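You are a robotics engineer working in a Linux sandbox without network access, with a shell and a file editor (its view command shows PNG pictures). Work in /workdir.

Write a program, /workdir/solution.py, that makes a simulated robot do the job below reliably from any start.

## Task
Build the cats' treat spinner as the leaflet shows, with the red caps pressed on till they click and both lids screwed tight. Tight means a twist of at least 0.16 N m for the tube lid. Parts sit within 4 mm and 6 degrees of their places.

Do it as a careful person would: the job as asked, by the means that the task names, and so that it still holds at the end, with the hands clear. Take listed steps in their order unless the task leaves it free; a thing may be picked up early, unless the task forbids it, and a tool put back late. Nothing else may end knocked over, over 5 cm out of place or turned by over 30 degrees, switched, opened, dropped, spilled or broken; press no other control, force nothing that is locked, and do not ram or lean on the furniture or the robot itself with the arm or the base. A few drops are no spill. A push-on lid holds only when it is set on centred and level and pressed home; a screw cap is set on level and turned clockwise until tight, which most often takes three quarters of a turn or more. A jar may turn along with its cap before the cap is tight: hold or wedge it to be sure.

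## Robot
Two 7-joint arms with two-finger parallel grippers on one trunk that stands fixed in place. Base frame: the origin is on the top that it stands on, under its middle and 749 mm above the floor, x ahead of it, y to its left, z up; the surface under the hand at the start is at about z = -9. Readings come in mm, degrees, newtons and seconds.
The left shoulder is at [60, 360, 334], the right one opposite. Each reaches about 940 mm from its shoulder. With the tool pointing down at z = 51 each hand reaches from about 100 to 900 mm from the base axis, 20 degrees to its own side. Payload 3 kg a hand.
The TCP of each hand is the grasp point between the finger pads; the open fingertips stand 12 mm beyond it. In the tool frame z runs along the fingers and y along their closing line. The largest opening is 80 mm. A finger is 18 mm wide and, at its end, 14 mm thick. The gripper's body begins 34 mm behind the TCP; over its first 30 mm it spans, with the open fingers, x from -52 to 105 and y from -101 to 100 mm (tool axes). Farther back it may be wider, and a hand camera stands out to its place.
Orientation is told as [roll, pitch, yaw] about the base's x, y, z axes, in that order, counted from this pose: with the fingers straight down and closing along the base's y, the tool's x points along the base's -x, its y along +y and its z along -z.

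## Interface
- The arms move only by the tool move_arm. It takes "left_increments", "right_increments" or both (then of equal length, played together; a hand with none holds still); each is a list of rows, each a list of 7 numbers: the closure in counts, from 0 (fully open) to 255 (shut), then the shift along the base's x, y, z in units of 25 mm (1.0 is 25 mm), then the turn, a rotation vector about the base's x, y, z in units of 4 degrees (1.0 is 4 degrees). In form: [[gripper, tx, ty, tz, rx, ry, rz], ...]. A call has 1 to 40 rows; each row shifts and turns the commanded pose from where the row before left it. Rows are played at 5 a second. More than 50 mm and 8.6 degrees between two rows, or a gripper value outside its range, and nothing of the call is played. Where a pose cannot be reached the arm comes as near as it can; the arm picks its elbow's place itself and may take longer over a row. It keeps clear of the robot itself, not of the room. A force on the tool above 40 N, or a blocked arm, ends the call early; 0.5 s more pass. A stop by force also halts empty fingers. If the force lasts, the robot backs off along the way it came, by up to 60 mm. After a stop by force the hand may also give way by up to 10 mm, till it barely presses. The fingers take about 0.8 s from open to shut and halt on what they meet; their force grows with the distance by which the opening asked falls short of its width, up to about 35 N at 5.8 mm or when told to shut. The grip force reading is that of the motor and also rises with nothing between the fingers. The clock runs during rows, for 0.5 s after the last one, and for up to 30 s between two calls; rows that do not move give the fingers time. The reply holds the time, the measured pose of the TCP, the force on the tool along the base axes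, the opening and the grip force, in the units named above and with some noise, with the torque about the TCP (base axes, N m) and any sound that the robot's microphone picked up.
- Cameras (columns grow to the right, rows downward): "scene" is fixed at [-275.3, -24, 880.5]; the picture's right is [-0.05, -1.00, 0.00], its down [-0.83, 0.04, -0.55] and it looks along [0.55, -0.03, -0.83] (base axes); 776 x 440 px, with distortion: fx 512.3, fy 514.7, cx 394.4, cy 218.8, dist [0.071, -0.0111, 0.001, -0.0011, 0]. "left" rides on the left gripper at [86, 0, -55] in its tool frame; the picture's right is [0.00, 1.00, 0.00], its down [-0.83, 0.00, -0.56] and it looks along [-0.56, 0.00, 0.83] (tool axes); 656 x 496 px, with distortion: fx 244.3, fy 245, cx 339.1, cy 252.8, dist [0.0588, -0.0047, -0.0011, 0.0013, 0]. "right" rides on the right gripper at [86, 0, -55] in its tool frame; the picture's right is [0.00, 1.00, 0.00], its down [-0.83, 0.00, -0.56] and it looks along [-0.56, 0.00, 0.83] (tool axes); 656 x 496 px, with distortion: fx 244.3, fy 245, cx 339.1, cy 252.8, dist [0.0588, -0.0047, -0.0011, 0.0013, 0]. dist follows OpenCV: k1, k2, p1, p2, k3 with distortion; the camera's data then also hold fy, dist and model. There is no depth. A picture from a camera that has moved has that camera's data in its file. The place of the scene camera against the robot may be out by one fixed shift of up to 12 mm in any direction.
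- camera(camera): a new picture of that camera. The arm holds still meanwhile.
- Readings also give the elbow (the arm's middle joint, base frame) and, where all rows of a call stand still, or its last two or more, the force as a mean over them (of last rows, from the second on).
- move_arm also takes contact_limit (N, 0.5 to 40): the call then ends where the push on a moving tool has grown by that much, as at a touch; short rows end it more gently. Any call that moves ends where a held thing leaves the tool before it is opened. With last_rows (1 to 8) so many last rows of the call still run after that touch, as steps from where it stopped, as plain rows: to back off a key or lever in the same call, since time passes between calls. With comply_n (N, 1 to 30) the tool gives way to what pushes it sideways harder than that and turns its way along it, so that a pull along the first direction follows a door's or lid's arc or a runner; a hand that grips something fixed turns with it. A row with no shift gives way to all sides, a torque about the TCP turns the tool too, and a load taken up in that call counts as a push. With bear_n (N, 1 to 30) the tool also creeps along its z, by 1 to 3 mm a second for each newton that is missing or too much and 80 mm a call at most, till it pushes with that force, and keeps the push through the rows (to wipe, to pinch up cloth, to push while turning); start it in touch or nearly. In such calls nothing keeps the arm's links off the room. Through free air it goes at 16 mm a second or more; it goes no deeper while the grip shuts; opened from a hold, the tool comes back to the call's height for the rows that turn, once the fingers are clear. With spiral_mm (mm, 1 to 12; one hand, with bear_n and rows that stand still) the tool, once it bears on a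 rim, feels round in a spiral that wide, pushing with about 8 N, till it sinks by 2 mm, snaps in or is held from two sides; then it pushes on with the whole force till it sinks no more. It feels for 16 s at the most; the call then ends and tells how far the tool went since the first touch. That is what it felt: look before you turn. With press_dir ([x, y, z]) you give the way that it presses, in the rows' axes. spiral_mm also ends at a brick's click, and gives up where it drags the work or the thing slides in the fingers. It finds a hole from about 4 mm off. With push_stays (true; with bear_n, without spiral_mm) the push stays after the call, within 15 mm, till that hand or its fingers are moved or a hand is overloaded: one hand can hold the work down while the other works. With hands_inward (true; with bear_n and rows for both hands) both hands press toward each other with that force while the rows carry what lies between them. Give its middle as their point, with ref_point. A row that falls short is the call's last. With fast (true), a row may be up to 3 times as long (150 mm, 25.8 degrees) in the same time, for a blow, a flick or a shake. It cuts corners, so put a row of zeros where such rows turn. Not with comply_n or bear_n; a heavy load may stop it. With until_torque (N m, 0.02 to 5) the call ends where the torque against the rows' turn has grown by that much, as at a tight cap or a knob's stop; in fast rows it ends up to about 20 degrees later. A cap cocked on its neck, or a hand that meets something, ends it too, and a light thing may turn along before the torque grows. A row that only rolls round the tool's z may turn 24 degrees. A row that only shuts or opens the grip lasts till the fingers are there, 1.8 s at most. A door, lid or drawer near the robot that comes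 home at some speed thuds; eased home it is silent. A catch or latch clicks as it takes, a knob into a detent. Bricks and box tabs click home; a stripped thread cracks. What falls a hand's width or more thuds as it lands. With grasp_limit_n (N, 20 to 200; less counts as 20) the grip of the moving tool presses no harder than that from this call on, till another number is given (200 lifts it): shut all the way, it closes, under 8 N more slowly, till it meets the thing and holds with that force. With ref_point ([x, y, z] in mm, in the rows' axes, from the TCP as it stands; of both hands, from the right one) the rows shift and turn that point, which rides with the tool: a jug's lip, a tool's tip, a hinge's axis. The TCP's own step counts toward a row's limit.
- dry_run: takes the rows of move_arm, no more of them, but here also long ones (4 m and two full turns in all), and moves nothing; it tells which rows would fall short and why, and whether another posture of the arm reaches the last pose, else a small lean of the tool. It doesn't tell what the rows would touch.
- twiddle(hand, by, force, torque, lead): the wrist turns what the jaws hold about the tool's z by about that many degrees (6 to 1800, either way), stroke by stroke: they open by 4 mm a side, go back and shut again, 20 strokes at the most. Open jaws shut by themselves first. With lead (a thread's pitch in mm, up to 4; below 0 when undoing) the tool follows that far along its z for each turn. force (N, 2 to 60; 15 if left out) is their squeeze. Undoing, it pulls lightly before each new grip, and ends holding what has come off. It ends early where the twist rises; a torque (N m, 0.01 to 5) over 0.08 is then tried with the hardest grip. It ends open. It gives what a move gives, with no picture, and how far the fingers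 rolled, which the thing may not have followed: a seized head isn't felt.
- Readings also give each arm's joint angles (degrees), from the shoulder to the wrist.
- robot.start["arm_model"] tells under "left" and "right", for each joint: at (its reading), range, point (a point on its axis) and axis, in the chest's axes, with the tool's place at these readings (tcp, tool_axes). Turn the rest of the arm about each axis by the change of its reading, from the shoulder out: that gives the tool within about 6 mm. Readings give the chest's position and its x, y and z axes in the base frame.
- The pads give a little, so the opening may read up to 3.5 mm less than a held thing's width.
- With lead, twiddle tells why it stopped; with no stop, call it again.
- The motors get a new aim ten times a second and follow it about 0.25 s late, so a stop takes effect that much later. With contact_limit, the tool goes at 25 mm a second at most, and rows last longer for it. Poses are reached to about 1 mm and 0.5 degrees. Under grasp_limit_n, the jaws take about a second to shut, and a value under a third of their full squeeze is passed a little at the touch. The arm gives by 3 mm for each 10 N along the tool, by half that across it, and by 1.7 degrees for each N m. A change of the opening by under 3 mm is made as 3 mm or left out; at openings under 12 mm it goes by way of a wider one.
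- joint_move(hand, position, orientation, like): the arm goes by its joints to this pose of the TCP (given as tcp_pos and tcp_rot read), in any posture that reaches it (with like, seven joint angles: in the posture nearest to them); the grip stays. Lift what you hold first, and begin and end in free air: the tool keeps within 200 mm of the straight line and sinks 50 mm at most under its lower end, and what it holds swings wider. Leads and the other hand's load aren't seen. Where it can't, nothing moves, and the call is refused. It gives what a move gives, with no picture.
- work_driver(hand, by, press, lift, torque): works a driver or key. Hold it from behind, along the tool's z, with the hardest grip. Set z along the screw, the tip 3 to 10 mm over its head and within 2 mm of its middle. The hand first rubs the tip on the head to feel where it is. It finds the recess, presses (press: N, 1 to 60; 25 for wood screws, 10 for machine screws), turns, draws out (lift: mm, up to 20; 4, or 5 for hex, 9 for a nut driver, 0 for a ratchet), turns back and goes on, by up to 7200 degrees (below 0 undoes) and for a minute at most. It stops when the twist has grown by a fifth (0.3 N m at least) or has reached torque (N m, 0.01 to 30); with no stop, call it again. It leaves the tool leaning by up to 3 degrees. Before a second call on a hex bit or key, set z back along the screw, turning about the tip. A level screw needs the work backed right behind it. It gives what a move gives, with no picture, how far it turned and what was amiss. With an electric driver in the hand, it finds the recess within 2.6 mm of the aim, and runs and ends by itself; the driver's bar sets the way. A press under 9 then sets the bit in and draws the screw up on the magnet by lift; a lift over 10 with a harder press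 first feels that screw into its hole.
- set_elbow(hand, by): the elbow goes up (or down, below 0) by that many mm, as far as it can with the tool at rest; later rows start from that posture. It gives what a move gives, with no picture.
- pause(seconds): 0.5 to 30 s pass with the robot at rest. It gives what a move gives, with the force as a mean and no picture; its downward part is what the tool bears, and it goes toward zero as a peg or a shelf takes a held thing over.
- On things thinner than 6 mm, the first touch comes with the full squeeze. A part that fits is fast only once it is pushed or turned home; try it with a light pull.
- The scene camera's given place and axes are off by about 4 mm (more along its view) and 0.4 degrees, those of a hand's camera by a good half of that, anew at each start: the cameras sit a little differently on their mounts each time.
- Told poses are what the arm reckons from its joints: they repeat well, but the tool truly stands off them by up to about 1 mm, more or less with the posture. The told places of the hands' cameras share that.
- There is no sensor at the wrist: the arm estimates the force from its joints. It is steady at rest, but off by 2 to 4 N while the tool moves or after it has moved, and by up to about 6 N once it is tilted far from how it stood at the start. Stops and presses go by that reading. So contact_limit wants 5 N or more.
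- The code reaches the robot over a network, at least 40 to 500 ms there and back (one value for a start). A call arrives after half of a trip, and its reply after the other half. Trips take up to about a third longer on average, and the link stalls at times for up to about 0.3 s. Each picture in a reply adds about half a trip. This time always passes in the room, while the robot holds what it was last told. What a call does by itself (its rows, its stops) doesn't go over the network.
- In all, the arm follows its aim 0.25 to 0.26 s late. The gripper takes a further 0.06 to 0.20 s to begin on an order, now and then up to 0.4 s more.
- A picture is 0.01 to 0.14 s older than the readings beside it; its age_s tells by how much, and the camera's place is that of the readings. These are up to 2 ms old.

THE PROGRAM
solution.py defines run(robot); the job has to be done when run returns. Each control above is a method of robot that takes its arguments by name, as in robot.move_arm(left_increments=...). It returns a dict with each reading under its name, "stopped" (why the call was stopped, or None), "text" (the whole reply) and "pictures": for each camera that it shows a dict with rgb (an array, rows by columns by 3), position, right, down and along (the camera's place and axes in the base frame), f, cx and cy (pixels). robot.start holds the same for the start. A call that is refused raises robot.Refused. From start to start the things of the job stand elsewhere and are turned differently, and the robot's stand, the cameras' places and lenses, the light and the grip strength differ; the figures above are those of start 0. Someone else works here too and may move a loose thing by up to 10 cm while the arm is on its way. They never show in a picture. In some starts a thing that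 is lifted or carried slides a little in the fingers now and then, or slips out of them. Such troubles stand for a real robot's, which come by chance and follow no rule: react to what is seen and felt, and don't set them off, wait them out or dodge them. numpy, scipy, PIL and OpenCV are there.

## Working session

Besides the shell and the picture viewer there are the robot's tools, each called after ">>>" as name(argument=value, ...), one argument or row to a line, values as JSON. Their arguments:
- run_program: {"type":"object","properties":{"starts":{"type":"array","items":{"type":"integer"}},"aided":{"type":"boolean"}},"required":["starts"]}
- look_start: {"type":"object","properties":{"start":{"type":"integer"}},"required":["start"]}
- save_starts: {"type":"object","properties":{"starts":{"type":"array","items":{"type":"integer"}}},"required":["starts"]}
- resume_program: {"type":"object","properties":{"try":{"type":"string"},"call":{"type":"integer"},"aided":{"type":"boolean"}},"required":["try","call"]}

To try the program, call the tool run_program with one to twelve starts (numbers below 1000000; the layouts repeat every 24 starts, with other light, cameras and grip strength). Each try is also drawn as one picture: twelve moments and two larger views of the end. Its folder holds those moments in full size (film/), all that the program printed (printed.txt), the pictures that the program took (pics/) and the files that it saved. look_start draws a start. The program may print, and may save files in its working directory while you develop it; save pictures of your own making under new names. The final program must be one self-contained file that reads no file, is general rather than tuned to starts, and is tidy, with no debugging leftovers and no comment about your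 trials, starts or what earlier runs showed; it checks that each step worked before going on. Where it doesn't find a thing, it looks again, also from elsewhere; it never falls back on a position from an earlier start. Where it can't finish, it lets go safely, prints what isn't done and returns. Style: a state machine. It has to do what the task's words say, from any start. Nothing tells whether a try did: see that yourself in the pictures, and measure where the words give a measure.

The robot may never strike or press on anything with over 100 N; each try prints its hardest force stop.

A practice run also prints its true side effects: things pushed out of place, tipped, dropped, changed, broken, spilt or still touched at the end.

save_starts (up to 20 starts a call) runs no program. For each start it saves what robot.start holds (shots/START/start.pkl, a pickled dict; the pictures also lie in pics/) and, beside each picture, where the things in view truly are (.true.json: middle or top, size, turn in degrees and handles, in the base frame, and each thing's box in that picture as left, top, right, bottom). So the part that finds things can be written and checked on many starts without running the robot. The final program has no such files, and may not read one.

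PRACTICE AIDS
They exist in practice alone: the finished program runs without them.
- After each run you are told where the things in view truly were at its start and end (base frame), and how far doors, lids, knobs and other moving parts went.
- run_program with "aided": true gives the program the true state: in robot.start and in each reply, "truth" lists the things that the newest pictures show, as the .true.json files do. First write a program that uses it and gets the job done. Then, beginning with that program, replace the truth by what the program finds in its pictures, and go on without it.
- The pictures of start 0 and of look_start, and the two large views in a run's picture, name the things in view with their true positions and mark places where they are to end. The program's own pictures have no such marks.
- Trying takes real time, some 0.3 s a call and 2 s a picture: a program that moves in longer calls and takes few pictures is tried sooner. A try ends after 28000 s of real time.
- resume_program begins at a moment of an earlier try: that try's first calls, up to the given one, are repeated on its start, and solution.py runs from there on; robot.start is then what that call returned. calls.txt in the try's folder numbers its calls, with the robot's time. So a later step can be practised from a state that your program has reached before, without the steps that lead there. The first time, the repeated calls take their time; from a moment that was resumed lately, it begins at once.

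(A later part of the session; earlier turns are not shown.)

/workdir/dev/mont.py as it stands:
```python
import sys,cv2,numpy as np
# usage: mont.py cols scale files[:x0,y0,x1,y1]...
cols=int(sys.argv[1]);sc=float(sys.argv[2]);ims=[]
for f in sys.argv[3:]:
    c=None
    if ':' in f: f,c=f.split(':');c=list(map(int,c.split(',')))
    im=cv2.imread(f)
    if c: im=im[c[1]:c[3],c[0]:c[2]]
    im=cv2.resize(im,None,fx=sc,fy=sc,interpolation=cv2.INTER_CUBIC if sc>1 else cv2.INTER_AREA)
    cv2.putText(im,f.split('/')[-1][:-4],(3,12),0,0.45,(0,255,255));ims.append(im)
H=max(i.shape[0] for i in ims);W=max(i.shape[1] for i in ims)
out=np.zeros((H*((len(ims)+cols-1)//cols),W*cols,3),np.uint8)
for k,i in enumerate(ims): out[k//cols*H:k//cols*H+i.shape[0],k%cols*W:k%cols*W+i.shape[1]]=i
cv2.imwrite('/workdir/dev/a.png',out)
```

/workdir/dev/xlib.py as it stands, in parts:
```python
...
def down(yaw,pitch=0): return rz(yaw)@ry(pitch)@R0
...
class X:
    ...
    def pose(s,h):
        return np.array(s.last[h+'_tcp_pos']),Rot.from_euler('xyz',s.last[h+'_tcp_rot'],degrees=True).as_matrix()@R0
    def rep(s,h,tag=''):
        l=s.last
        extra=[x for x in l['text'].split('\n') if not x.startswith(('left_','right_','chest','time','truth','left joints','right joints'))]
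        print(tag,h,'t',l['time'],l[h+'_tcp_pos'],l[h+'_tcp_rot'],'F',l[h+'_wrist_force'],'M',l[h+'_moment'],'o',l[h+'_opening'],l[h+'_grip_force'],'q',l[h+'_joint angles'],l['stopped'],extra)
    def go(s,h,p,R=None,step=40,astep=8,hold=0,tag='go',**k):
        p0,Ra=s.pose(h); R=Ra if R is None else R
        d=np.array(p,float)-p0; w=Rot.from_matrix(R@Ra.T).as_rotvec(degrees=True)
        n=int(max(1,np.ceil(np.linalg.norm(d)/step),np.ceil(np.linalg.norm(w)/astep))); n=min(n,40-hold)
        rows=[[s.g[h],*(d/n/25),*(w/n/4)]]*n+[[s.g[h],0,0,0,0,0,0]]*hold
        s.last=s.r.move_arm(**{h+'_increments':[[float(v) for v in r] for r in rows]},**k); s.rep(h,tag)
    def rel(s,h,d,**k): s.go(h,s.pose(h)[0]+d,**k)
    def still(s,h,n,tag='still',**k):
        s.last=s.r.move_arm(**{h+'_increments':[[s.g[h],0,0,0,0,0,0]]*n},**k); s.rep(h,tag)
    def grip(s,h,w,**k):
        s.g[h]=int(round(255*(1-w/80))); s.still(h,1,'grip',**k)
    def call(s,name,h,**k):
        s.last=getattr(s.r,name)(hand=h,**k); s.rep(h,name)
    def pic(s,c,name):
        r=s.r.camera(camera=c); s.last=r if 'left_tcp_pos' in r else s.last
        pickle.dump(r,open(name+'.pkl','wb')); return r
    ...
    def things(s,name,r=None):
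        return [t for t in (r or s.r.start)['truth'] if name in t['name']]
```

View /workdir/dev/a.png

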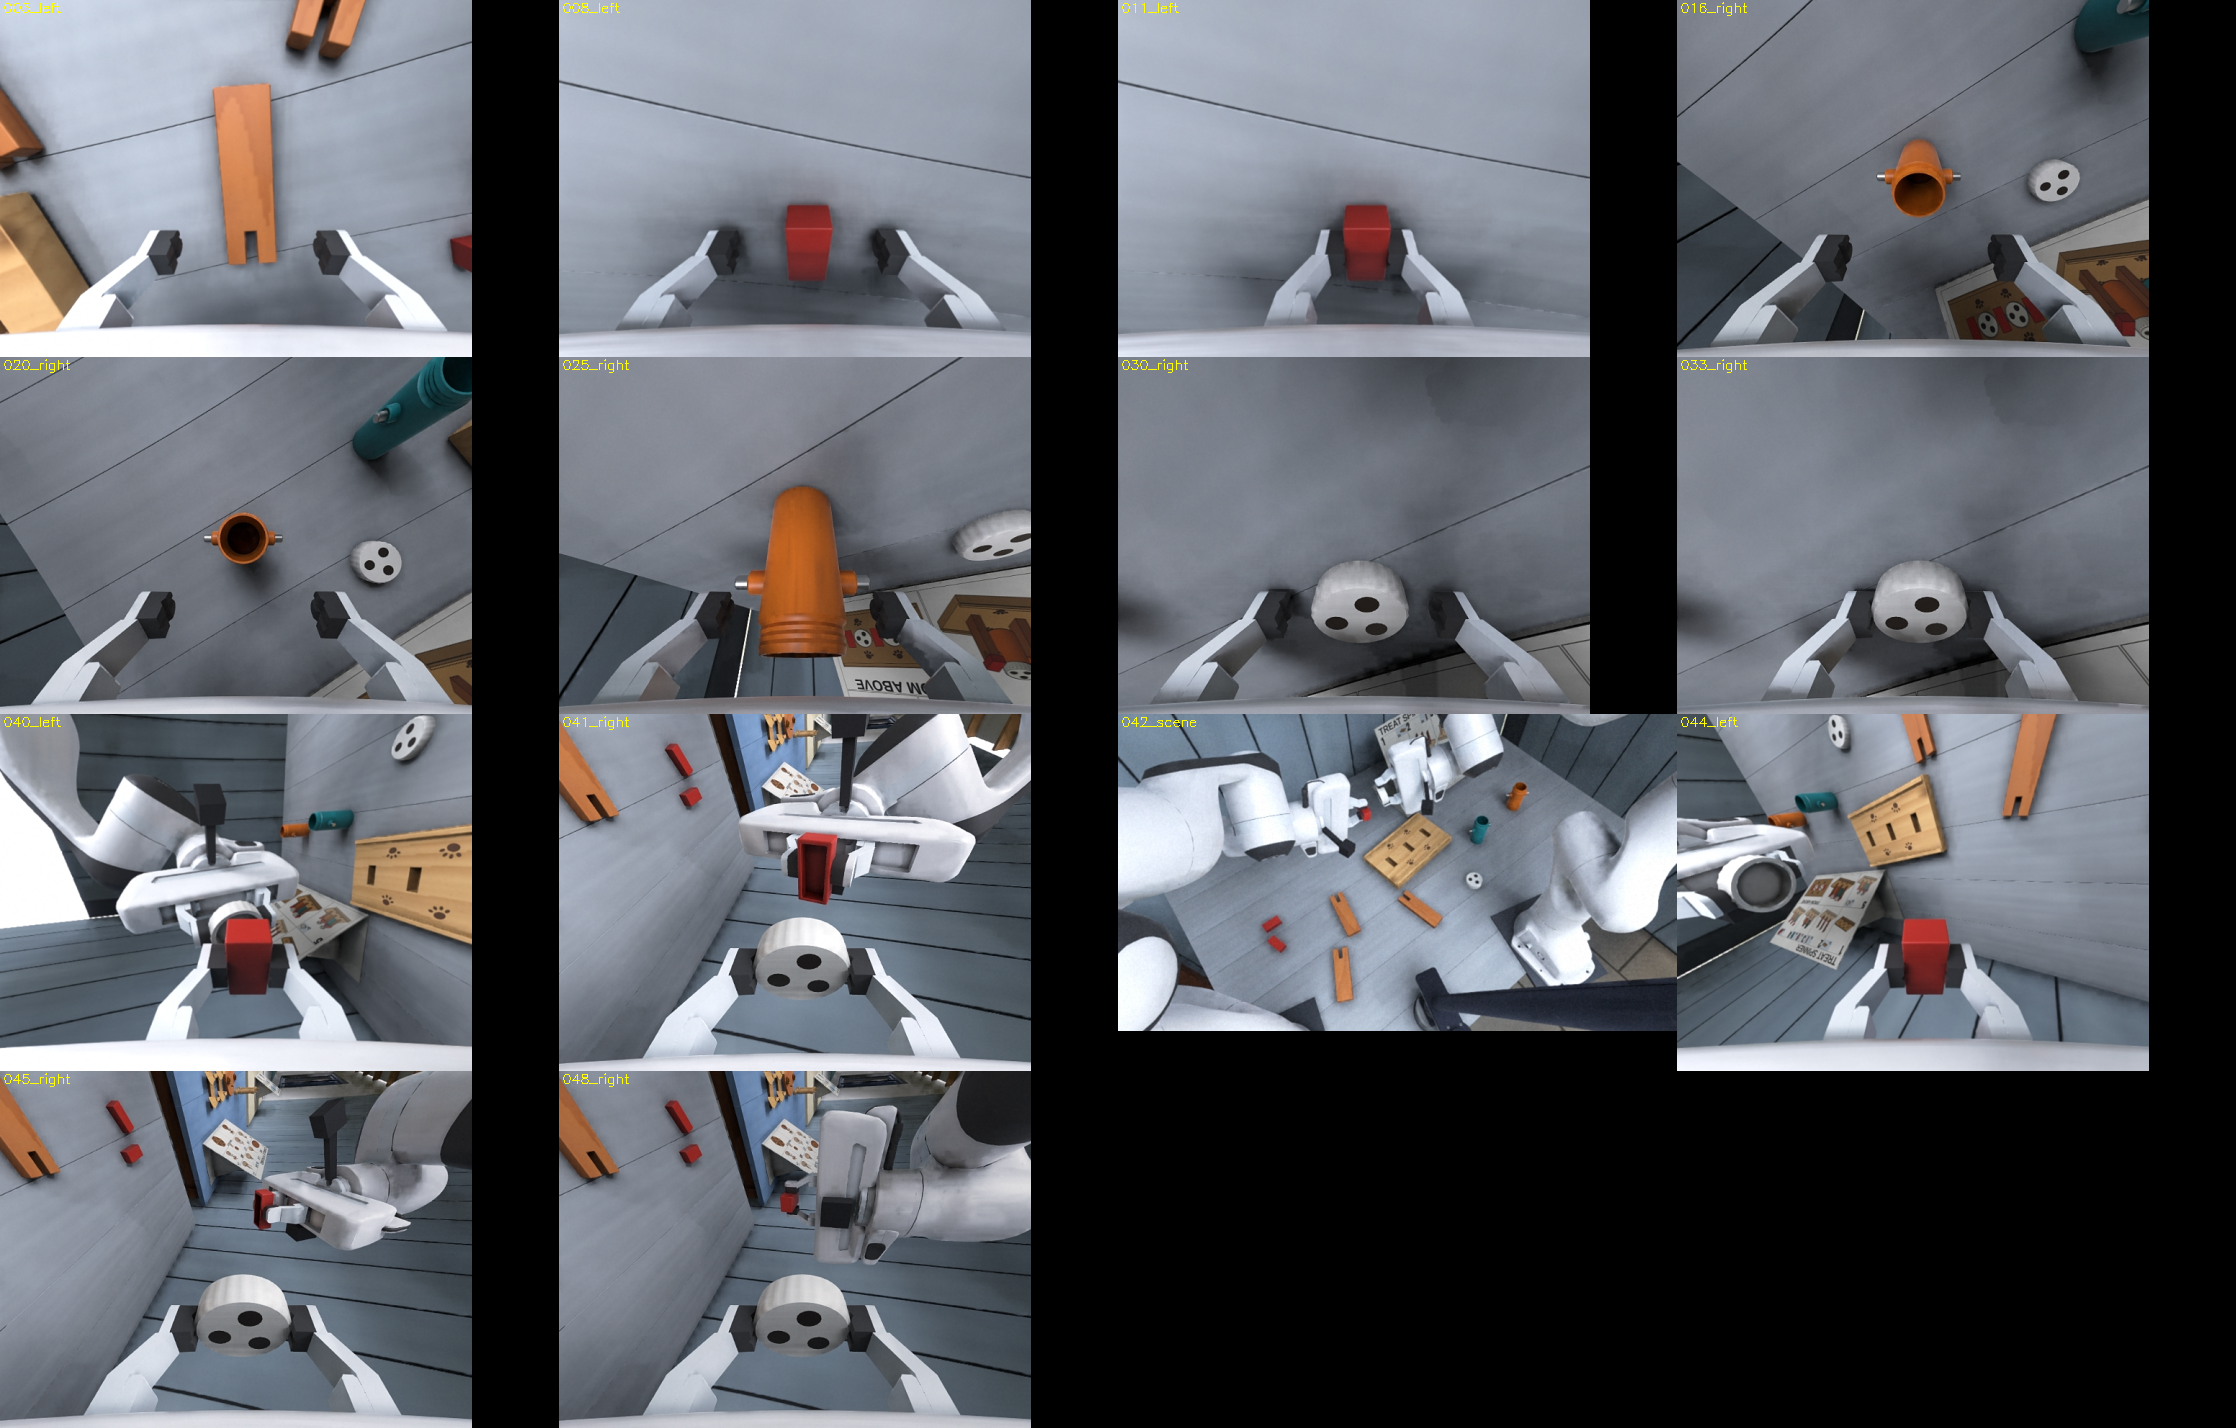

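```bash
cd /workdir; cat > dev/cam.py <<'E'
import numpy as np,cv2,json
class Cam:
    def __init__(s,f):
        j=json.load(open(f[:-4]+'.json')); s.im=cv2.imread(f)
        s.p=np.array(j['position']); s.R=np.array([j['right'],j['down'],j['along']]); s.K=np.array([[j['f'],0,j['cx']],[0,j['fy'],j['cy']],[0,0,1]]); s.d=np.array(j['dist'],float)
    def proj(s,P):
        P=np.asarray(P,float); q=(P.reshape(-1,3)-s.p)@s.R.T
        return cv2.projectPoints(q,np.zeros(3),np.zeros(3),s.K,s.d)[0].reshape(P.shape[:-1]+(2,))
    def rect(s,o,u,v,w,h,k=6,grid=10):
        a,b=np.meshgrid(np.arange(-w*k,w*k+1)/k,np.arange(-h*k,h*k+1)/k)
        uv=s.proj(np.array(o)+a[...,None]*u+b[...,None]*v).astype(np.float32)
        im=cv2.remap(s.im,uv[...,0],uv[...,1],cv2.INTER_CUBIC)
        m=((np.abs(a%grid)<1e-6)&(np.round(b*k)%4==0))|((np.abs(b%grid)<1e-6)&(np.round(a*k)%4==0)); im[m]=(0,255,0)
        im[(a==0)|(b==0)]=(255,255,0)
        return im
def U(a): a=np.radians(a); return np.array([np.cos(a),np.sin(a),0])
def tile(ims,cols,f='/workdir/dev/a.png'):
    H=max(i.shape[0] for i in ims);W=max(i.shape[1] for i in ims)
    out=np.zeros((H*((len(ims)+cols-1)//cols),W*cols,3),np.uint8)
    for k,i in enumerate(ims): out[k//cols*H:k//cols*H+i.shape[0],k%cols*W:k%cols*W+i.shape[1]]=i
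    cv2.imwrite(f,out)
E
cat > dev/t.py <<'E'
from cam import *
r='/workdir/runs/004_start1/pics/';Z=np.array([0,0,-1.])
ims=[Cam(r+'003_left.png').rect(np.array([337,115,12.5])+U(4)*37.5,U(4),U(94),50,35),
Cam(r+'025_right.png').rect([482,-557,-3.5+65],U(73),Z,50,35),
Cam(r+'020_right.png').rect([482,-557,91.5],U(73),U(-17),50,35),
Cam(r+'020_right.png').rect([482,-557,61.5],U(73),U(-17),50,35)]
r='/workdir/runs/003_start1/pics/'
for f in('010','016'): ims.append(Cam(r+f+'_right.png').rect(np.array([461,-145,21.5])+U(-69)*39,U(-69),U(21),50,35))
tile(ims,3)
E
cd dev; python3 t.py
```

```text
(no output)
```

View /workdir/dev/a.png

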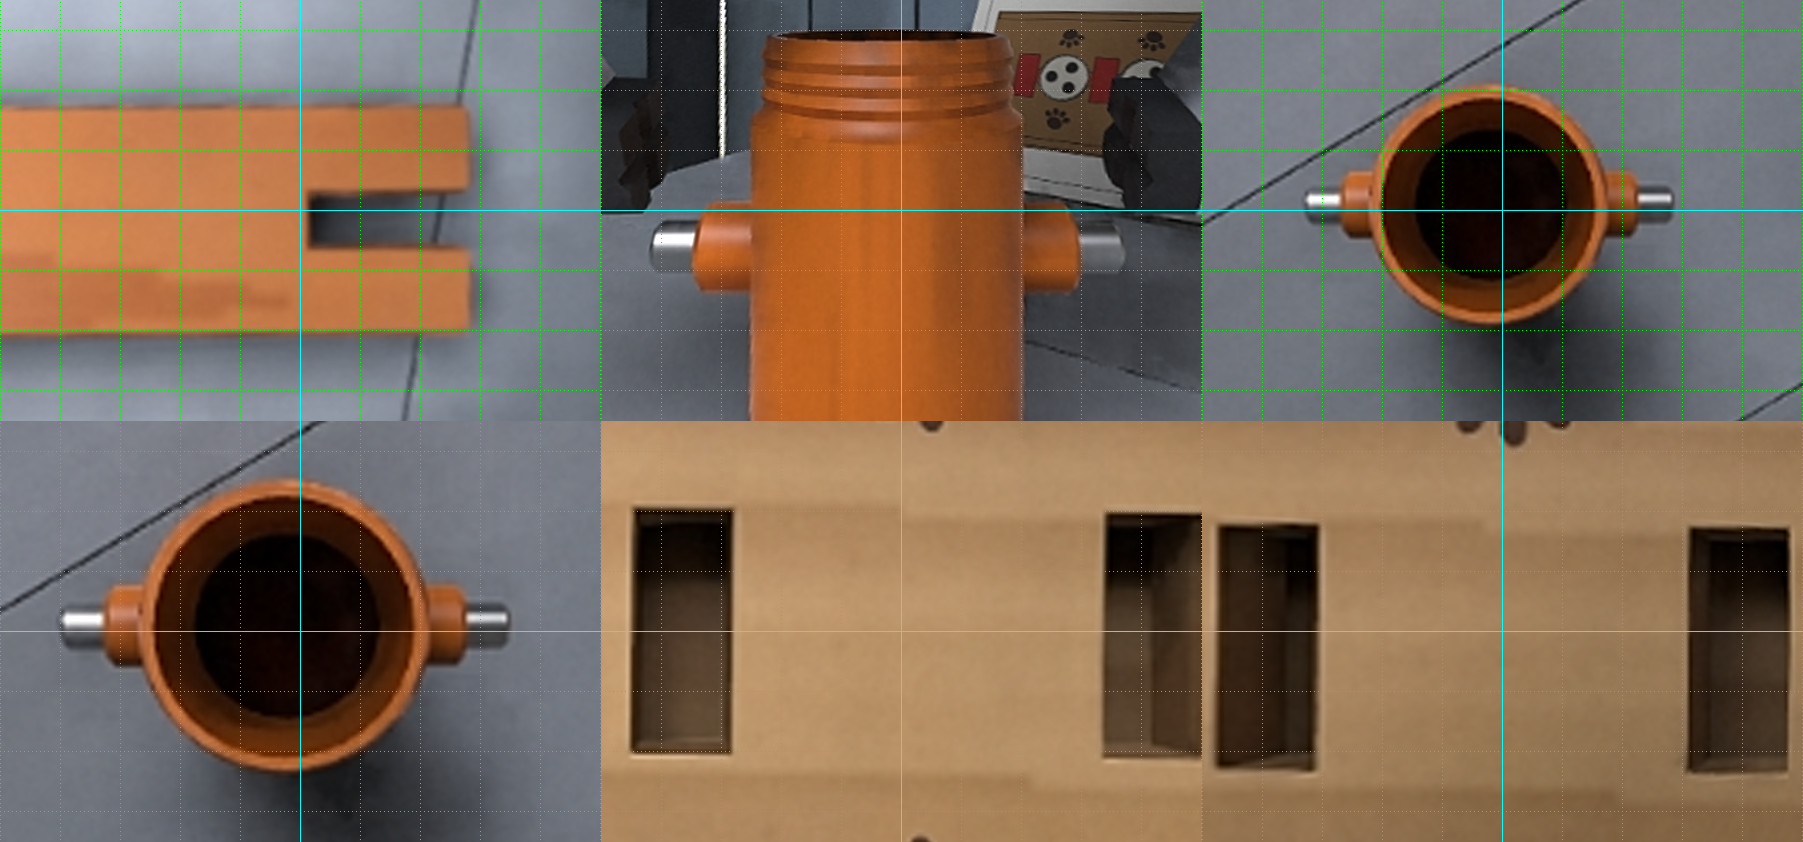

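```bash
cd /workdir; cat dev/xlib.py > solution.py; cat >> solution.py <<'E'
def U(a): a=np.radians(a); return np.array([np.cos(a),np.sin(a),0])
Z=np.array([0,0,1.])
def run(robot):
    x=X(robot); T=-3.6; h='left'
    x.call('joint_move','right',position=[300,-600,350],orientation=[0,0,-45],like=[-45,-40,0,155,0,65,0])
    B=np.array([461,-145,T])
    for k,(c,yaw) in enumerate([((337,115),4),((261,-87),25),((180,178),-14)]):
        g=np.array([*c,T+16.5])+U(yaw)*37.5
        x.go(h,g+Z*200,down(yaw,45)); x.grip(h,60); x.go(h,g+Z*20,down(yaw,45)); x.go(h,g,down(yaw,45),contact_limit=6); x.grip(h,0); x.pic(h,f'g{k}')
        x.rel(h,Z*220)
        m=B+U(-69)*(78*(1-k)-8.5)+Z*(25+105)
        x.go(h,m+Z*130,down(-69,-45)); x.go(h,m+Z*6,down(-69,-45),hold=2); x.go(h,m+Z*3,down(-69,-45),hold=2); x.pic(h,f'h{k}')
        x.go(h,m-Z*10,down(-69,-45),step=2,contact_limit=6,tag='touch')
        x.still(h,10,bear_n=12,spiral_mm=4,press_dir=[0,0,-1],tag='spiral'); x.pic(h,f'i{k}')
        x.still(h,3)
        x.grip(h,60); x.rel(h,-U(-69)*25+Z*25);  r=x.pic(h,f'j{k}'); print(x.things('upright',r),x.things('board',r))
        x.rel(h,Z*120)
E
```

```text
(no output)
```

>>> run_program(
  starts=[1],
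  aided=true,
)

```text
start 1: the program ran to its end; ended at 129 s after 58 calls; force stops 0; side effects: none; picture: runs/005_start1/film.png
truly, at the start (base frame, mm): spinner board middle [461.0, -145.0, 13.0], turned -69.0 degrees; slotted upright middle [180.0, 178.0, 4.0], turned -14.0 degrees; slotted upright middle [337.0, 115.0, 4.0], turned 4.0 degrees; slotted upright middle [261.0, -87.0, 4.0], turned 25.0 degrees; treat tube middle [413.0, -370.0, 44.0], turned -92.0 degrees; treat tube middle [482.0, -557.0, 44.0], turned 73.0 degrees; end cap middle [585.0, 181.0, 5.0], turned -65.0 degrees; end cap middle [393.0, 309.0, 5.0], turned 15.0 degrees; end cap middle [331.0, 311.0, 5.0], turned 119.0 degrees; tube lid middle [556.0, -411.0, 4.0], turned 28.0 degrees; tube lid middle [278.0, -278.0, 4.0], turned -171.0 degrees; leaflet middle [742.0, -372.0, 129.0], turned -72.0 degrees
truly, at the end (base frame, mm): spinner board middle [458.0, -145.0, 13.0], turned -71.0 degrees; slotted upright middle [434.0, -72.0, 71.0], turned -71.0 degrees; slotted upright middle [484.0, -219.0, 71.0], turned -71.0 degrees; slotted upright middle [261.0, -87.0, 4.0], turned 25.0 degrees; treat tube middle [413.0, -370.0, 44.0], turned -92.0 degrees; treat tube middle [482.0, -557.0, 44.0], turned 73.0 degrees; end cap middle [585.0, 181.0, 5.0], turned -65.0 degrees; end cap middle [393.0, 309.0, 5.0], turned 15.0 degrees; end cap middle [331.0, 311.0, 5.0], turned 119.0 degrees; tube lid middle [556.0, -411.0, 4.0], turned 28.0 degrees; tube lid middle [278.0, -278.0, 4.0], turned -171.0 degrees
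.4] F [2.5, -3.3, 3.7] M [0.72, 0.02, 0.03] o 39.8 37.2 q [50.6, 18.5, 0.3, 128.8, 129.5, 16.6, -144.1] None []
go left t 112.3 [430.5, -63.8, 129.3] [0.1, -45.0, -68.8] F [2.0, -3.0, 2.4] M [0.56, -0.09, 0.06] o 39.8 36.6 q [50.8, 18.9, 0.0, 128.7, 130.8, 16.7, -145.0] None []
touch left t 114.9 [429.5, -64.6, 127.1] [0.1, -45.2, -69.1] F [1.4, -3.0, 4.3] M [0.46, -0.01, -0.02] o 39.8 37.4 q [50.9, 19.1, -0.2, 128.7, 131.2, 17.3, -145.7] stopped in row 4 (left hand): the force on the tool changed by as much as was asked; the commanded pose now lies on the row's line, as far along as the tool got ["stopped in row 4 (left hand): the force on the tool changed by as much as was asked; the commanded pose now lies on the row's line, as far along as the tool got"]
spiral left t 121.1 [430.7, -62.2, 108.2] [0.2, -45.0, -71.5] F [-0.4, -2.0, 3.3] M [0.28, -0.19, 0.09] o 39.5 37.1 q [50.4, 21.5, -0.6, 128.4, 129.7, 19.8, -146.9] stopped in row 10 (left hand): it sank and bears again, or is held from two sides; the commanded pose is now the measured one ['the left tool went since the first touch: [0.7, 1.9, -18.9]', 'stopped in row 10 (left hand): it sank and bears again, or is held from two sides; the commanded pose is now the measured one']
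still left t 123.3 [430.7, -62.1, 108.2] [0.2, -45.0, -71.5] F [0.2, -1.8, 2.4] M [0.38, -0.14, 0.1] o 39.5 36.7 q [50.4, 21.5, -0.6, 128.5, 129.7, 19.8, -147.0] None []
grip left t 124.7 [430.7, -62.1, 108.1] [0.2, -45.0, -71.5] F [0.3, -1.7, 2.3] M [0.38, -0.13, 0.09] o 59.6 0.0 q [50.4, 21.5, -0.6, 128.4, 129.7, 19.8, -147.0] None []
go left t 126.0 [421.6, -39.0, 133.1] [0.2, -45.1, -71.5] F [0.6, -4.6, 0.8] M [0.58, -0.23, -0.08] o 59.6 0.0 q [49.3, 15.2, -0.3, 133.9, 126.8, 19.6, -144.6] None []
[{'name': 'slotted upright', 'centre': [434.0, -72.0, 71.0], 'size': [16.0, 40.0, 135.0], 'yaw': -71.0, 'tilt': 0, 'foot_top_z': [3.0, 138.0]}, {'name': 'slotted upright', 'centre': [484.0, -219.0, 71.0], 'size': [16.0, 40.0, 135.0], 'yaw': -71.0, 'tilt': 0, 'foot_top_z': [3.0, 138.0]}, {'name': 'slotted upright', 'centre': [261.0, -87.0, 4.0], 'size': [16.0, 40.0, 135.0], 'yaw': 25.0, 'tilt': 90, 'foot_top_z': [-4.0, 12.0]}] [{'name': 'spinner board', 'centre': [458.0, -145.0, 13.0], 'size': [250.0, 150.0, 33.0], 'yaw': -71.0, 'tilt': 0, 'foot_top_z': [-4.0, 29.0]}]
go left t 128.3 [421.9, -38.9, 253.6] [0.2, -45.0, -71.5] F [0.3, -4.4, 1.8] M [0.57, -0.19, -0.11] o 59.6 0.0 q [48.1, -1.5, 3.4, 139.7, 95.6, 13.9, -110.1] None []
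```

```bash
cd /workdir/runs/005_start1; grep -v "^go" printed.txt | sed 's/ q \[[^]]*\]//' | cut -c1-420; head -1 printed.txt; cd pics;  python3 /workdir/dev/mont.py 4 0.6 $(ls *.png | tail -n +4)
```

```text
joint_move right t 2.4 [299.8, -600.2, 350.1] [0.0, 0.2, -44.8] F [1.0, -0.3, -0.2] M [0.1, 0.01, 0.0] o 80.1 0.1 None []
grip left t 6.1 [373.6, 118.4, 213.0] [0.1, 45.1, 4.0] F [0.8, 0.1, -2.6] M [-0.05, 0.04, 0.0] o 59.9 0.0 None []
grip left t 11.3 [374.1, 118.0, 13.8] [-0.2, 44.7, 4.3] F [0.3, 1.8, -0.4] M [-0.15, -0.16, 0.22] o 39.5 36.5 None []
touch left t 24.3 [486.5, -210.0, 127.2] [-0.3, -45.5, -68.8] F [0.3, -2.0, 0.8] M [0.32, -0.17, 0.06] o 39.5 37.0 stopped in row 5 (left hand): the force on the tool changed by as much as was asked; the commanded pose now lies on the row's line, as far along as the tool got ["stopped in row 5 (left hand): the force on the tool changed by as much as was asked; the commanded pose now lies on the row's line, as far alo
spiral left t 43.3 [480.1, -212.6, 106.3] [0.5, -45.9, -71.3] F [8.4, -2.3, 12.3] M [0.42, -0.17, -0.26] o 39.5 37.5 None ['the left tool went since the first touch: [-7.0, -2.8, -1.2]']
still left t 45.6 [479.9, -212.1, 106.2] [0.5, -45.9, -71.3] F [8.0, -1.9, 10.9] M [0.39, -0.16, -0.24] o 39.5 37.4 None []
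grip left t 47.5 [479.9, -212.0, 106.2] [0.4, -45.9, -71.2] F [1.8, -2.7, 4.2] M [0.51, 0.11, -0.16] o 59.6 0.1 None []
[{'name': 'slotted upright', 'centre': [180.0, 178.0, 4.0], 'size': [16.0, 40.0, 135.0], 'yaw': -14.0, 'tilt': 90, 'foot_top_z': [-4.0, 12.0]}, {'name': 'slotted upright', 'centre': [484.0, -220.0, 71.0], 'size': [16.0, 40.0, 135.0], 'yaw': -71.0, 'tilt': 0, 'foot_top_z': [3.0, 138.0]}, {'name': 'slotted upright', 'centre': [261.0, -87.0, 4.0], 'size': [16.0, 40.0, 135.0], 'yaw': 25.0, 'tilt': 90, 'foot_top_z': [-4.0
grip left t 56.5 [295.6, -71.2, 213.5] [-0.3, 45.0, 24.9] F [1.3, -2.5, 1.9] M [0.51, -0.23, 0.01] o 59.6 0.1 None []
grip left t 61.8 [295.3, -70.8, 28.5] [0.3, 45.0, 25.2] F [2.4, -0.9, 0.8] M [0.15, -0.22, 0.01] o 0.0 26.3 None []
touch left t 75.6 [458.1, -137.0, 115.3] [-0.2, -45.0, -69.3] F [0.0, -2.3, 3.6] M [0.35, 0.04, 0.38] o 0.0 26.2 None []
spiral left t 84.4 [459.6, -137.6, 38.1] [0.1, -35.3, -69.3] F [1.2, -4.5, 7.5] M [0.71, 0.35, -0.02] o 0.0 26.9 stopped in row 10 (left hand): it sank and bears again, or is held from two sides; the commanded pose is now the measured one ['the left tool went since the first touch: [1.2, -0.1, -16.7]', 'stopped in row 10 (left hand): it sank and bears again, or is held from two sides; the commanded pose is now the me
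still left t 86.7 [459.3, -138.0, 38.6] [0.0, -35.6, -69.2] F [1.1, -2.3, 3.3] M [0.45, 0.26, -0.09] o 0.0 26.7 None []
grip left t 88.4 [459.2, -138.1, 38.3] [0.0, -35.4, -69.1] F [0.8, -2.4, 2.4] M [0.41, -0.06, -0.07] o 59.4 0.1 None []
[{'name': 'slotted upright', 'centre': [180.0, 178.0, 4.0], 'size': [16.0, 40.0, 135.0], 'yaw': -14.0, 'tilt': 90, 'foot_top_z': [-4.0, 12.0]}, {'name': 'slotted upright', 'centre': [484.0, -220.0, 71.0], 'size': [16.0, 40.0, 135.0], 'yaw': -71.0, 'tilt': 0, 'foot_top_z': [3.0, 138.0]}, {'name': 'slotted upright', 'centre': [261.0, -87.0, 4.0], 'size': [16.0, 40.0, 135.0], 'yaw': 25.0, 'tilt': 90, 'foot_top_z': [-4.0
grip left t 96.4 [216.2, 168.6, 212.2] [0.0, 45.0, -13.9] F [2.4, -0.9, 0.4] M [0.32, -0.2, -0.05] o 59.4 0.0 None []
grip left t 102.1 [216.7, 169.2, 13.5] [-0.2, 44.6, -14.5] F [-0.3, -0.4, 1.8] M [-0.02, -0.4, 0.1] o 39.8 37.2 None []
touch left t 114.9 [429.5, -64.6, 127.1] [0.1, -45.2, -69.1] F [1.4, -3.0, 4.3] M [0.46, -0.01, -0.02] o 39.8 37.4 stopped in row 4 (left hand): the force on the tool changed by as much as was asked; the commanded pose now lies on the row's line, as far along as the tool got ["stopped in row 4 (left hand): the force on the tool changed by as much as was asked; the commanded pose now lies on the row's line, as far alo
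spiral left t 121.1 [430.7, -62.2, 108.2] [0.2, -45.0, -71.5] F [-0.4, -2.0, 3.3] M [0.28, -0.19, 0.09] o 39.5 37.1 stopped in row 10 (left hand): it sank and bears again, or is held from two sides; the commanded pose is now the measured one ['the left tool went since the first touch: [0.7, 1.9, -18.9]', 'stopped in row 10 (left hand): it sank and bears again, or is held from two sides; the commanded pose is now the 
still left t 123.3 [430.7, -62.1, 108.2] [0.2, -45.0, -71.5] F [0.2, -1.8, 2.4] M [0.38, -0.14, 0.1] o 39.5 36.7 None []
grip left t 124.7 [430.7, -62.1, 108.1] [0.2, -45.0, -71.5] F [0.3, -1.7, 2.3] M [0.38, -0.13, 0.09] o 59.6 0.0 None []
[{'name': 'slotted upright', 'centre': [434.0, -72.0, 71.0], 'size': [16.0, 40.0, 135.0], 'yaw': -71.0, 'tilt': 0, 'foot_top_z': [3.0, 138.0]}, {'name': 'slotted upright', 'centre': [484.0, -219.0, 71.0], 'size': [16.0, 40.0, 135.0], 'yaw': -71.0, 'tilt': 0, 'foot_top_z': [3.0, 138.0]}, {'name': 'slotted upright', 'centre': [261.0, -87.0, 4.0], 'size': [16.0, 40.0, 135.0], 'yaw': 25.0, 'tilt': 90, 'foot_top_z': [-4.0
joint_move right t 2.4 [299.8, -600.2, 350.1] [0.0, 0.2, -44.8] F [1.0, -0.3, -0.2] M [0.1, 0.01, 0.0] o 80.1 0.1 q [-47.6, -38.7, 2.2, 151.8, 1.5, 67.1, -1.6] None []
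```

View /workdir/dev/a.png

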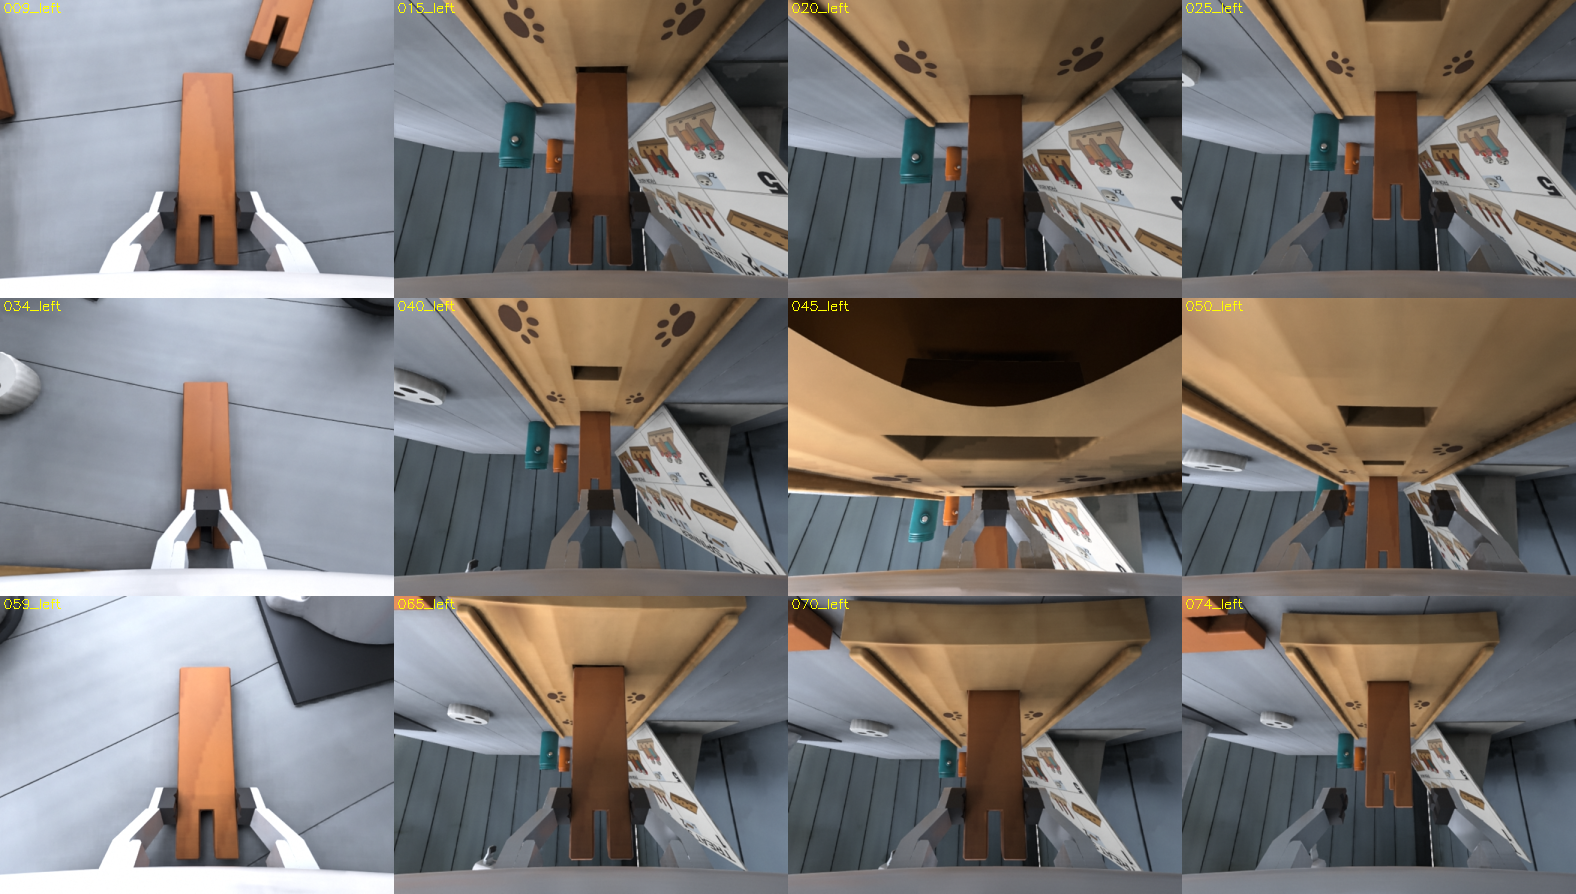

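```bash
cd /workdir; python3 - <<'E'
s=open('dev/xlib.py').read()
s=s.replace("""print(tag,h,'t',l['time'],l[h+'_tcp_pos'],l[h+'_tcp_rot'],'F',l[h+'_wrist_force'],'M',l[h+'_moment'],'o',l[h+'_opening'],l[h+'_grip_force'],'q',l[h+'_joint angles'],l['stopped'],extra)""",
"""if tag!='go' or extra: print(tag,l['time'],l[h+'_tcp_pos'],l[h+'_tcp_rot'],'F',l[h+'_wrist_force'],'M',l[h+'_moment'],'o',l[h+'_opening'],[e[:110] for e in extra],file=open('log.txt','a'))""")
s+='''
    def tr(s,name,r): print('   ',name,[(t['centre'],t['yaw'],t['tilt']) for t in s.things(name,r)],file=open('log.txt','a'))
def U(a): a=np.radians(a); return np.array([np.cos(a),np.sin(a),0])
Z=np.array([0,0,1.])
'''
open('dev/xlib.py','w').write(s)
E
cat dev/xlib.py > solution.py; cat >> solution.py <<'E'
def run(robot):
    x=X(robot); T=-3.6; h='left'
    x.call('joint_move','right',position=[300,-600,350],orientation=[0,0,-45],like=[-45,-40,0,155,0,65,0])
    B=np.array([461,-145,T])
    g=np.array([261,-87,T+14.5]); x.go(h,g+Z*100,down(25)); x.grip(h,60); x.go(h,g,down(25)); x.grip(h,0); x.rel(h,Z*20); g=np.array([230,20,T+14.5]); x.go(h,g+Z*20,down(0)); x.go(h,g,down(0),hold=2); x.grip(h,60); x.rel(h,Z*100)
    for k,(c,yaw) in enumerate([((337,115),4),((230,20),0),((180,178),-14)]):
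        g=np.array([*c,T+16.5])+U(yaw)*37.5
        x.go(h,g+Z*200,down(yaw,45)); x.go(h,g+Z*20,down(yaw,45)); x.go(h,g,down(yaw,45),contact_limit=6); x.grip(h,0)
        x.rel(h,Z*220)
        m=B+U(-69)*(78*(1-k)-9)+Z*(25+105)
        x.go(h,m+Z*130,down(-69,-45)); x.go(h,m+Z*6,down(-69,-45),hold=2); x.go(h,m+Z*3,down(-69,-45),hold=2,tag='hover')
        for j in range(5):
            x.rel(h,-Z*5,step=1.5,hold=2,contact_limit=12,tag='in')
            if x.last['stopped']: break
        if x.pose(h)[0][2]>m[2]-10: x.still(h,10,bear_n=12,spiral_mm=4,press_dir=[0,0,-1],tag='spiral')
        x.grip(h,60); x.rel(h,-U(-69)*25+Z*25);  r=x.pic(h,f'j{k}'); x.tr('upright',r);x.tr('board',r)
        x.rel(h,Z*120)
    x.go(h,[400,250,300],down(0))
    b=x.things('board',r)[0]; B=np.array([*b['centre'][:2],T]); by=b['yaw']
    h='right'
    for k,(c,yaw) in enumerate([((413,-370),-92),((482,-557),-107)]):
        g=np.array([*c,T+76])
        x.go(h,g+Z*150,down(yaw)); x.go(h,g+Z*40,down(yaw),hold=2); x.pic(h,'a'); x.go(h,g,down(yaw),contact_limit=6); x.grip(h,0)
        x.rel(h,Z*170)
        m=B+U(by)*(39*(2*k-1))+Z*(142+4+14)
        x.go(h,m+Z*90,down(by)); x.go(h,m+Z*10,down(by),hold=2); x.go(h,m+Z*6,down(by),hold=2,tag='hover'); x.pic(h,'a')
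        for j in range(8):
            x.rel(h,-Z*5,step=1.5,hold=2,contact_limit=8,tag='in')
            if x.last['stopped']: break
        if x.pose(h)[0][2]>m[2]-10: x.still(h,10,bear_n=8,spiral_mm=4,press_dir=[0,0,-1],tag='spiral')
        x.grip(h,70); x.rel(h,Z*60);  r=x.pic(h,f'j{k}'); x.tr('tube',r);x.tr('board',r)
        x.rel(h,Z*60)
E
```

```text
(no output)
```

>>> run_program(
  starts=[1],
  aided=true,
)

```text
start 1: the program ran to its end; ended at 209 s after 102 calls; force stops 0; side effects: none; picture: runs/006_start1/film.png
truly, at the start (base frame, mm): spinner board middle [461.0, -145.0, 13.0], turned -69.0 degrees; slotted upright middle [180.0, 178.0, 4.0], turned -14.0 degrees; slotted upright middle [337.0, 115.0, 4.0], turned 4.0 degrees; slotted upright middle [261.0, -87.0, 4.0], turned 25.0 degrees; treat tube middle [413.0, -370.0, 44.0], turned -92.0 degrees; treat tube middle [482.0, -557.0, 44.0], turned 73.0 degrees; end cap middle [585.0, 181.0, 5.0], turned -65.0 degrees; end cap middle [393.0, 309.0, 5.0], turned 15.0 degrees; end cap middle [331.0, 311.0, 5.0], turned 119.0 degrees; tube lid middle [556.0, -411.0, 4.0], turned 28.0 degrees; tube lid middle [278.0, -278.0, 4.0], turned -171.0 degrees; leaflet middle [742.0, -372.0, 129.0], turned -72.0 degrees
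truly, at the end (base frame, mm): spinner board middle [461.0, -145.0, 13.0], turned -69.0 degrees; slotted upright middle [433.0, -73.0, 71.0], turned -69.0 degrees; slotted upright middle [489.0, -218.0, 71.0], turned -69.0 degrees; slotted upright middle [461.0, -145.0, 71.0], turned -69.0 degrees; treat tube middle [448.0, -109.0, 102.0], turned -69.0 degrees; treat tube middle [475.0, -181.0, 102.0], turned 111.0 degrees; tube lid middle [556.0, -411.0, 4.0], turned 28.0 degrees; tube lid middle [278.0, -278.0, 4.0], turned -171.0 degrees; leaflet middle [742.0, -372.0, 129.0], turned -72.0 degrees
```

```bash
cd /workdir/runs/006_start1; cut -c1-220 log.txt; tail -1 calls.txt; cd pics;  python3 /workdir/dev/mont.py 3 0.7 $(ls *.png | tail -n 6)
```

```text
joint_move 2.4 [299.8, -600.2, 350.1] [0.0, 0.2, -44.8] F [1.0, -0.3, -0.2] M [0.1, 0.01, 0.0] o 80.1 []
grip 7.4 [260.0, -86.2, 110.3] [0.0, 0.1, 25.0] F [0.1, 1.6, -1.1] M [0.05, -0.27, 0.01] o 59.9 []
grip 10.3 [261.0, -86.8, 11.6] [0.0, 0.1, 24.9] F [0.3, 0.3, -2.2] M [-0.04, -0.17, -0.14] o 39.5 []
grip 16.3 [230.0, 20.2, 10.2] [0.4, 0.0, 0.1] F [-0.9, -1.4, -1.2] M [0.25, -0.34, 0.05] o 60.5 []
grip 25.7 [374.1, 117.3, 13.3] [0.1, 45.0, 4.2] F [0.9, 1.4, 1.5] M [0.01, -0.3, 0.17] o 39.5 []
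hover 35.6 [486.1, -209.4, 130.2] [0.3, -44.9, -69.3] F [0.8, -0.9, 1.8] M [0.27, 0.01, 0.0] o 39.5 []
in 37.8 [486.2, -209.4, 124.9] [0.3, -44.9, -69.2] F [1.1, -2.0, 3.4] M [0.36, -0.01, 0.01] o 39.5 []
in 40.0 [486.3, -209.3, 120.8] [0.3, -45.0, -69.1] F [4.1, -3.7, 2.3] M [0.29, -0.12, 0.12] o 39.5 []
in 42.2 [485.6, -210.0, 115.5] [0.1, -44.6, -69.0] F [1.8, -1.3, -0.2] M [0.18, -0.04, 0.08] o 39.5 []
in 44.4 [485.7, -209.8, 110.2] [0.0, -44.6, -69.0] F [1.0, -2.2, 0.9] M [0.25, -0.07, 0.07] o 39.5 []
in 46.5 [485.9, -209.8, 107.5] [-0.1, -44.7, -68.9] F [2.2, -2.3, 4.4] M [0.31, 0.01, -0.11] o 39.5 []
grip 47.9 [485.7, -209.8, 105.2] [-0.2, -44.7, -68.9] F [1.2, -2.1, 0.5] M [0.19, -0.07, 0.1] o 59.6 []
    upright [([180.0, 178.0, 4.0], -14.0, 90), ([489.0, -218.0, 71.0], -69.0, 0), ([230.0, 20.0, 4.0], 0.0, 90)]
    board [([461.0, -145.0, 13.0], -69.0, 0)]
grip 61.0 [267.5, 19.9, 13.5] [0.1, 45.1, 0.3] F [0.8, 0.1, 0.3] M [-0.04, -0.28, 0.1] o 39.5 []
hover 70.8 [458.0, -136.4, 129.2] [0.4, -44.8, -69.4] F [1.5, -3.9, -0.4] M [0.54, -0.11, 0.01] o 39.5 []
in 73.0 [457.0, -136.7, 126.4] [0.3, -44.9, -69.3] F [-0.9, -4.1, 3.8] M [0.43, -0.06, 0.12] o 39.5 []
in 75.1 [457.8, -137.0, 119.3] [-0.2, -44.7, -69.0] F [-1.6, -3.1, -0.2] M [0.41, 0.21, 0.18] o 39.5 []
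in 77.3 [457.8, -136.9, 115.4] [-0.2, -44.9, -69.0] F [-1.6, -4.2, 1.3] M [0.44, 0.27, 0.04] o 39.5 []
in 79.5 [457.6, -136.8, 110.4] [0.0, -44.8, -69.1] F [0.5, -3.4, 2.1] M [0.14, 0.11, 0.04] o 39.5 []
in 81.7 [457.6, -136.3, 108.0] [-0.1, -44.9, -69.0] F [1.1, -2.4, 7.3] M [0.14, 0.23, 0.05] o 39.5 []
grip 83.5 [457.7, -136.2, 107.9] [-0.1, -44.9, -69.0] F [2.8, -1.6, 2.5] M [0.29, -0.02, 0.08] o 59.6 []
    upright [([180.0, 178.0, 4.0], -14.0, 90), ([489.0, -218.0, 71.0], -69.0, 0), ([461.0, -145.0, 71.0], -69.0, 0)]
    board [([461.0, -145.0, 13.0], -69.0, 0)]
grip 97.6 [216.7, 169.1, 12.6] [0.1, 44.6, -14.0] F [1.4, 0.9, 0.8] M [0.08, -0.25, 0.24] o 39.8 []
hover 107.5 [429.8, -63.8, 129.3] [0.0, -44.7, -69.3] F [1.9, -3.0, 1.8] M [0.45, 0.09, 0.0] o 39.8 []
in 109.7 [429.9, -63.8, 128.2] [0.2, -44.7, -69.4] F [0.6, -3.0, 10.5] M [0.54, 0.18, 0.07] o 39.8 []
in 111.6 [430.3, -63.9, 128.1] [0.2, -44.7, -69.3] F [2.5, -3.9, 4.1] M [0.69, 0.21, -0.11] o 39.8 ['stopped in row 5 (left hand): the force on the tool changed by as much as was asked; the commanded pose now li']
spiral 119.1 [430.5, -66.7, 108.2] [0.2, -45.2, -68.8] F [0.6, -2.1, 4.9] M [0.54, -0.03, -0.01] o 39.8 ['the left tool went since the first touch: [0.3, -2.5, -19.9]', 'stopped in row 10 (left hand): it sank and bears a
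grip 120.4 [430.5, -66.6, 108.1] [0.2, -45.3, -68.8] F [0.7, -2.2, 4.3] M [0.54, 0.0, 0.0] o 59.9 []
    upright [([433.0, -72.0, 71.0], -69.0, 0), ([489.0, -218.0, 71.0], -69.0, 0), ([461.0, -145.0, 71.0], -69.0, 0)]
    board [([461.0, -145.0, 13.0], -69.0, 0)]
grip 137.1 [414.1, -369.6, 72.5] [-0.1, 0.3, -91.9] F [0.3, 0.3, 1.5] M [-0.09, -0.01, 0.13] o 44.0 []
hover 144.9 [447.6, -108.8, 163.0] [0.1, -0.2, -69.1] F [-1.6, -0.3, 2.5] M [-0.17, -0.21, 0.19] o 44.0 []
in 147.7 [447.4, -108.7, 158.0] [0.0, -0.2, -69.1] F [0.3, 0.0, 0.7] M [-0.13, 0.0, 0.26] o 44.0 []
in 149.9 [447.7, -108.8, 153.3] [0.0, -0.2, -69.1] F [0.1, -0.1, 1.3] M [-0.11, 0.09, 0.21] o 44.0 []
in 152.0 [447.3, -108.7, 148.3] [0.0, -0.2, -69.1] F [0.0, 0.3, 1.9] M [-0.16, 0.01, 0.23] o 44.0 []
in 154.2 [447.6, -109.0, 143.6] [0.0, -0.2, -69.1] F [0.5, -0.3, 0.8] M [-0.01, 0.15, 0.16] o 44.0 []
in 156.4 [447.5, -108.6, 139.1] [0.1, -0.2, -69.1] F [-0.8, -0.7, 1.1] M [-0.03, -0.05, 0.14] o 44.0 []
in 158.6 [447.0, -108.7, 133.8] [0.1, -0.2, -69.1] F [0.1, 0.5, 1.3] M [-0.16, -0.01, 0.19] o 44.0 []
in 160.5 [447.2, -108.7, 130.9] [0.0, -0.1, -69.1] F [0.1, -0.5, 3.2] M [-0.1, 0.01, 0.06] o 44.0 ['stopped in row 5 (right hand): the force on the tool changed by as much as was asked; the commanded pose now l']
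grip 162.0 [447.2, -108.7, 130.9] [0.1, -0.1, -69.1] F [0.3, -0.3, 3.0] M [-0.14, 0.0, 0.08] o 70.0 []
    tube [([448.0, -109.0, 102.0], -69.0, 0), ([482.0, -557.0, 44.0], 73.0, 0), ([556.0, -411.0, 4.0], 28.0, 0), ([278.0, -278.0, 4.0], -171.0, 0)]
    board [([461.0, -145.0, 13.0], -69.0, 0)]
grip 177.6 [481.7, -557.1, 72.8] [0.0, -0.5, -106.9] F [-0.5, -0.5, 0.5] M [0.13, -0.18, 0.2] o 44.0 []
hover 187.5 [474.4, -181.0, 162.8] [0.0, -0.4, -69.0] F [0.2, -1.2, 1.8] M [0.14, 0.09, 0.27] o 44.0 []
in 190.4 [474.8, -181.0, 158.0] [0.0, -0.4, -69.0] F [0.9, -1.1, 0.5] M [-0.04, 0.12, 0.19] o 44.0 []
in 192.6 [474.5, -181.0, 153.1] [0.0, -0.4, -69.0] F [0.7, -0.5, 3.3] M [-0.05, 0.15, 0.13] o 44.0 []
in 194.7 [475.1, -180.7, 148.2] [0.0, -0.4, -69.0] F [-1.1, 0.1, 0.2] M [-0.07, -0.16, 0.2] o 44.0 []
in 196.8 [474.9, -180.7, 143.7] [0.0, -0.4, -69.0] F [1.0, -0.4, 1.1] M [-0.12, 0.04, 0.19] o 44.0 []
in 199.0 [474.6, -180.9, 138.5] [0.0, -0.4, -69.0] F [1.9, -1.0, 2.1] M [-0.04, 0.06, 0.19] o 44.0 []
in 201.2 [475.0, -180.8, 133.9] [0.0, -0.4, -69.0] F [-0.6, -0.3, 0.9] M [-0.08, -0.18, 0.11] o 44.0 []
in 203.1 [475.3, -180.7, 131.0] [0.0, -0.4, -69.0] F [-0.5, -1.6, 1.4] M [-0.05, -0.09, 0.12] o 44.0 ['stopped in row 5 (right hand): the force on the tool changed by as much as was asked; the commanded pose now l']
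grip 204.8 [475.3, -180.7, 130.9] [0.0, -0.4, -69.0] F [-0.1, -1.5, 1.4] M [-0.04, -0.1, 0.12] o 70.0 []
    tube [([448.0, -109.0, 102.0], -69.0, 0), ([475.0, -181.0, 102.0], 111.0, 0), ([556.0, -411.0, 4.0], 28.0, 0), ([278.0, -278.0, 4.0], -171.0, 0)]
    board [([461.0, -145.0, 13.0], -69.0, 0)]
102 208.3 s move_arm
```

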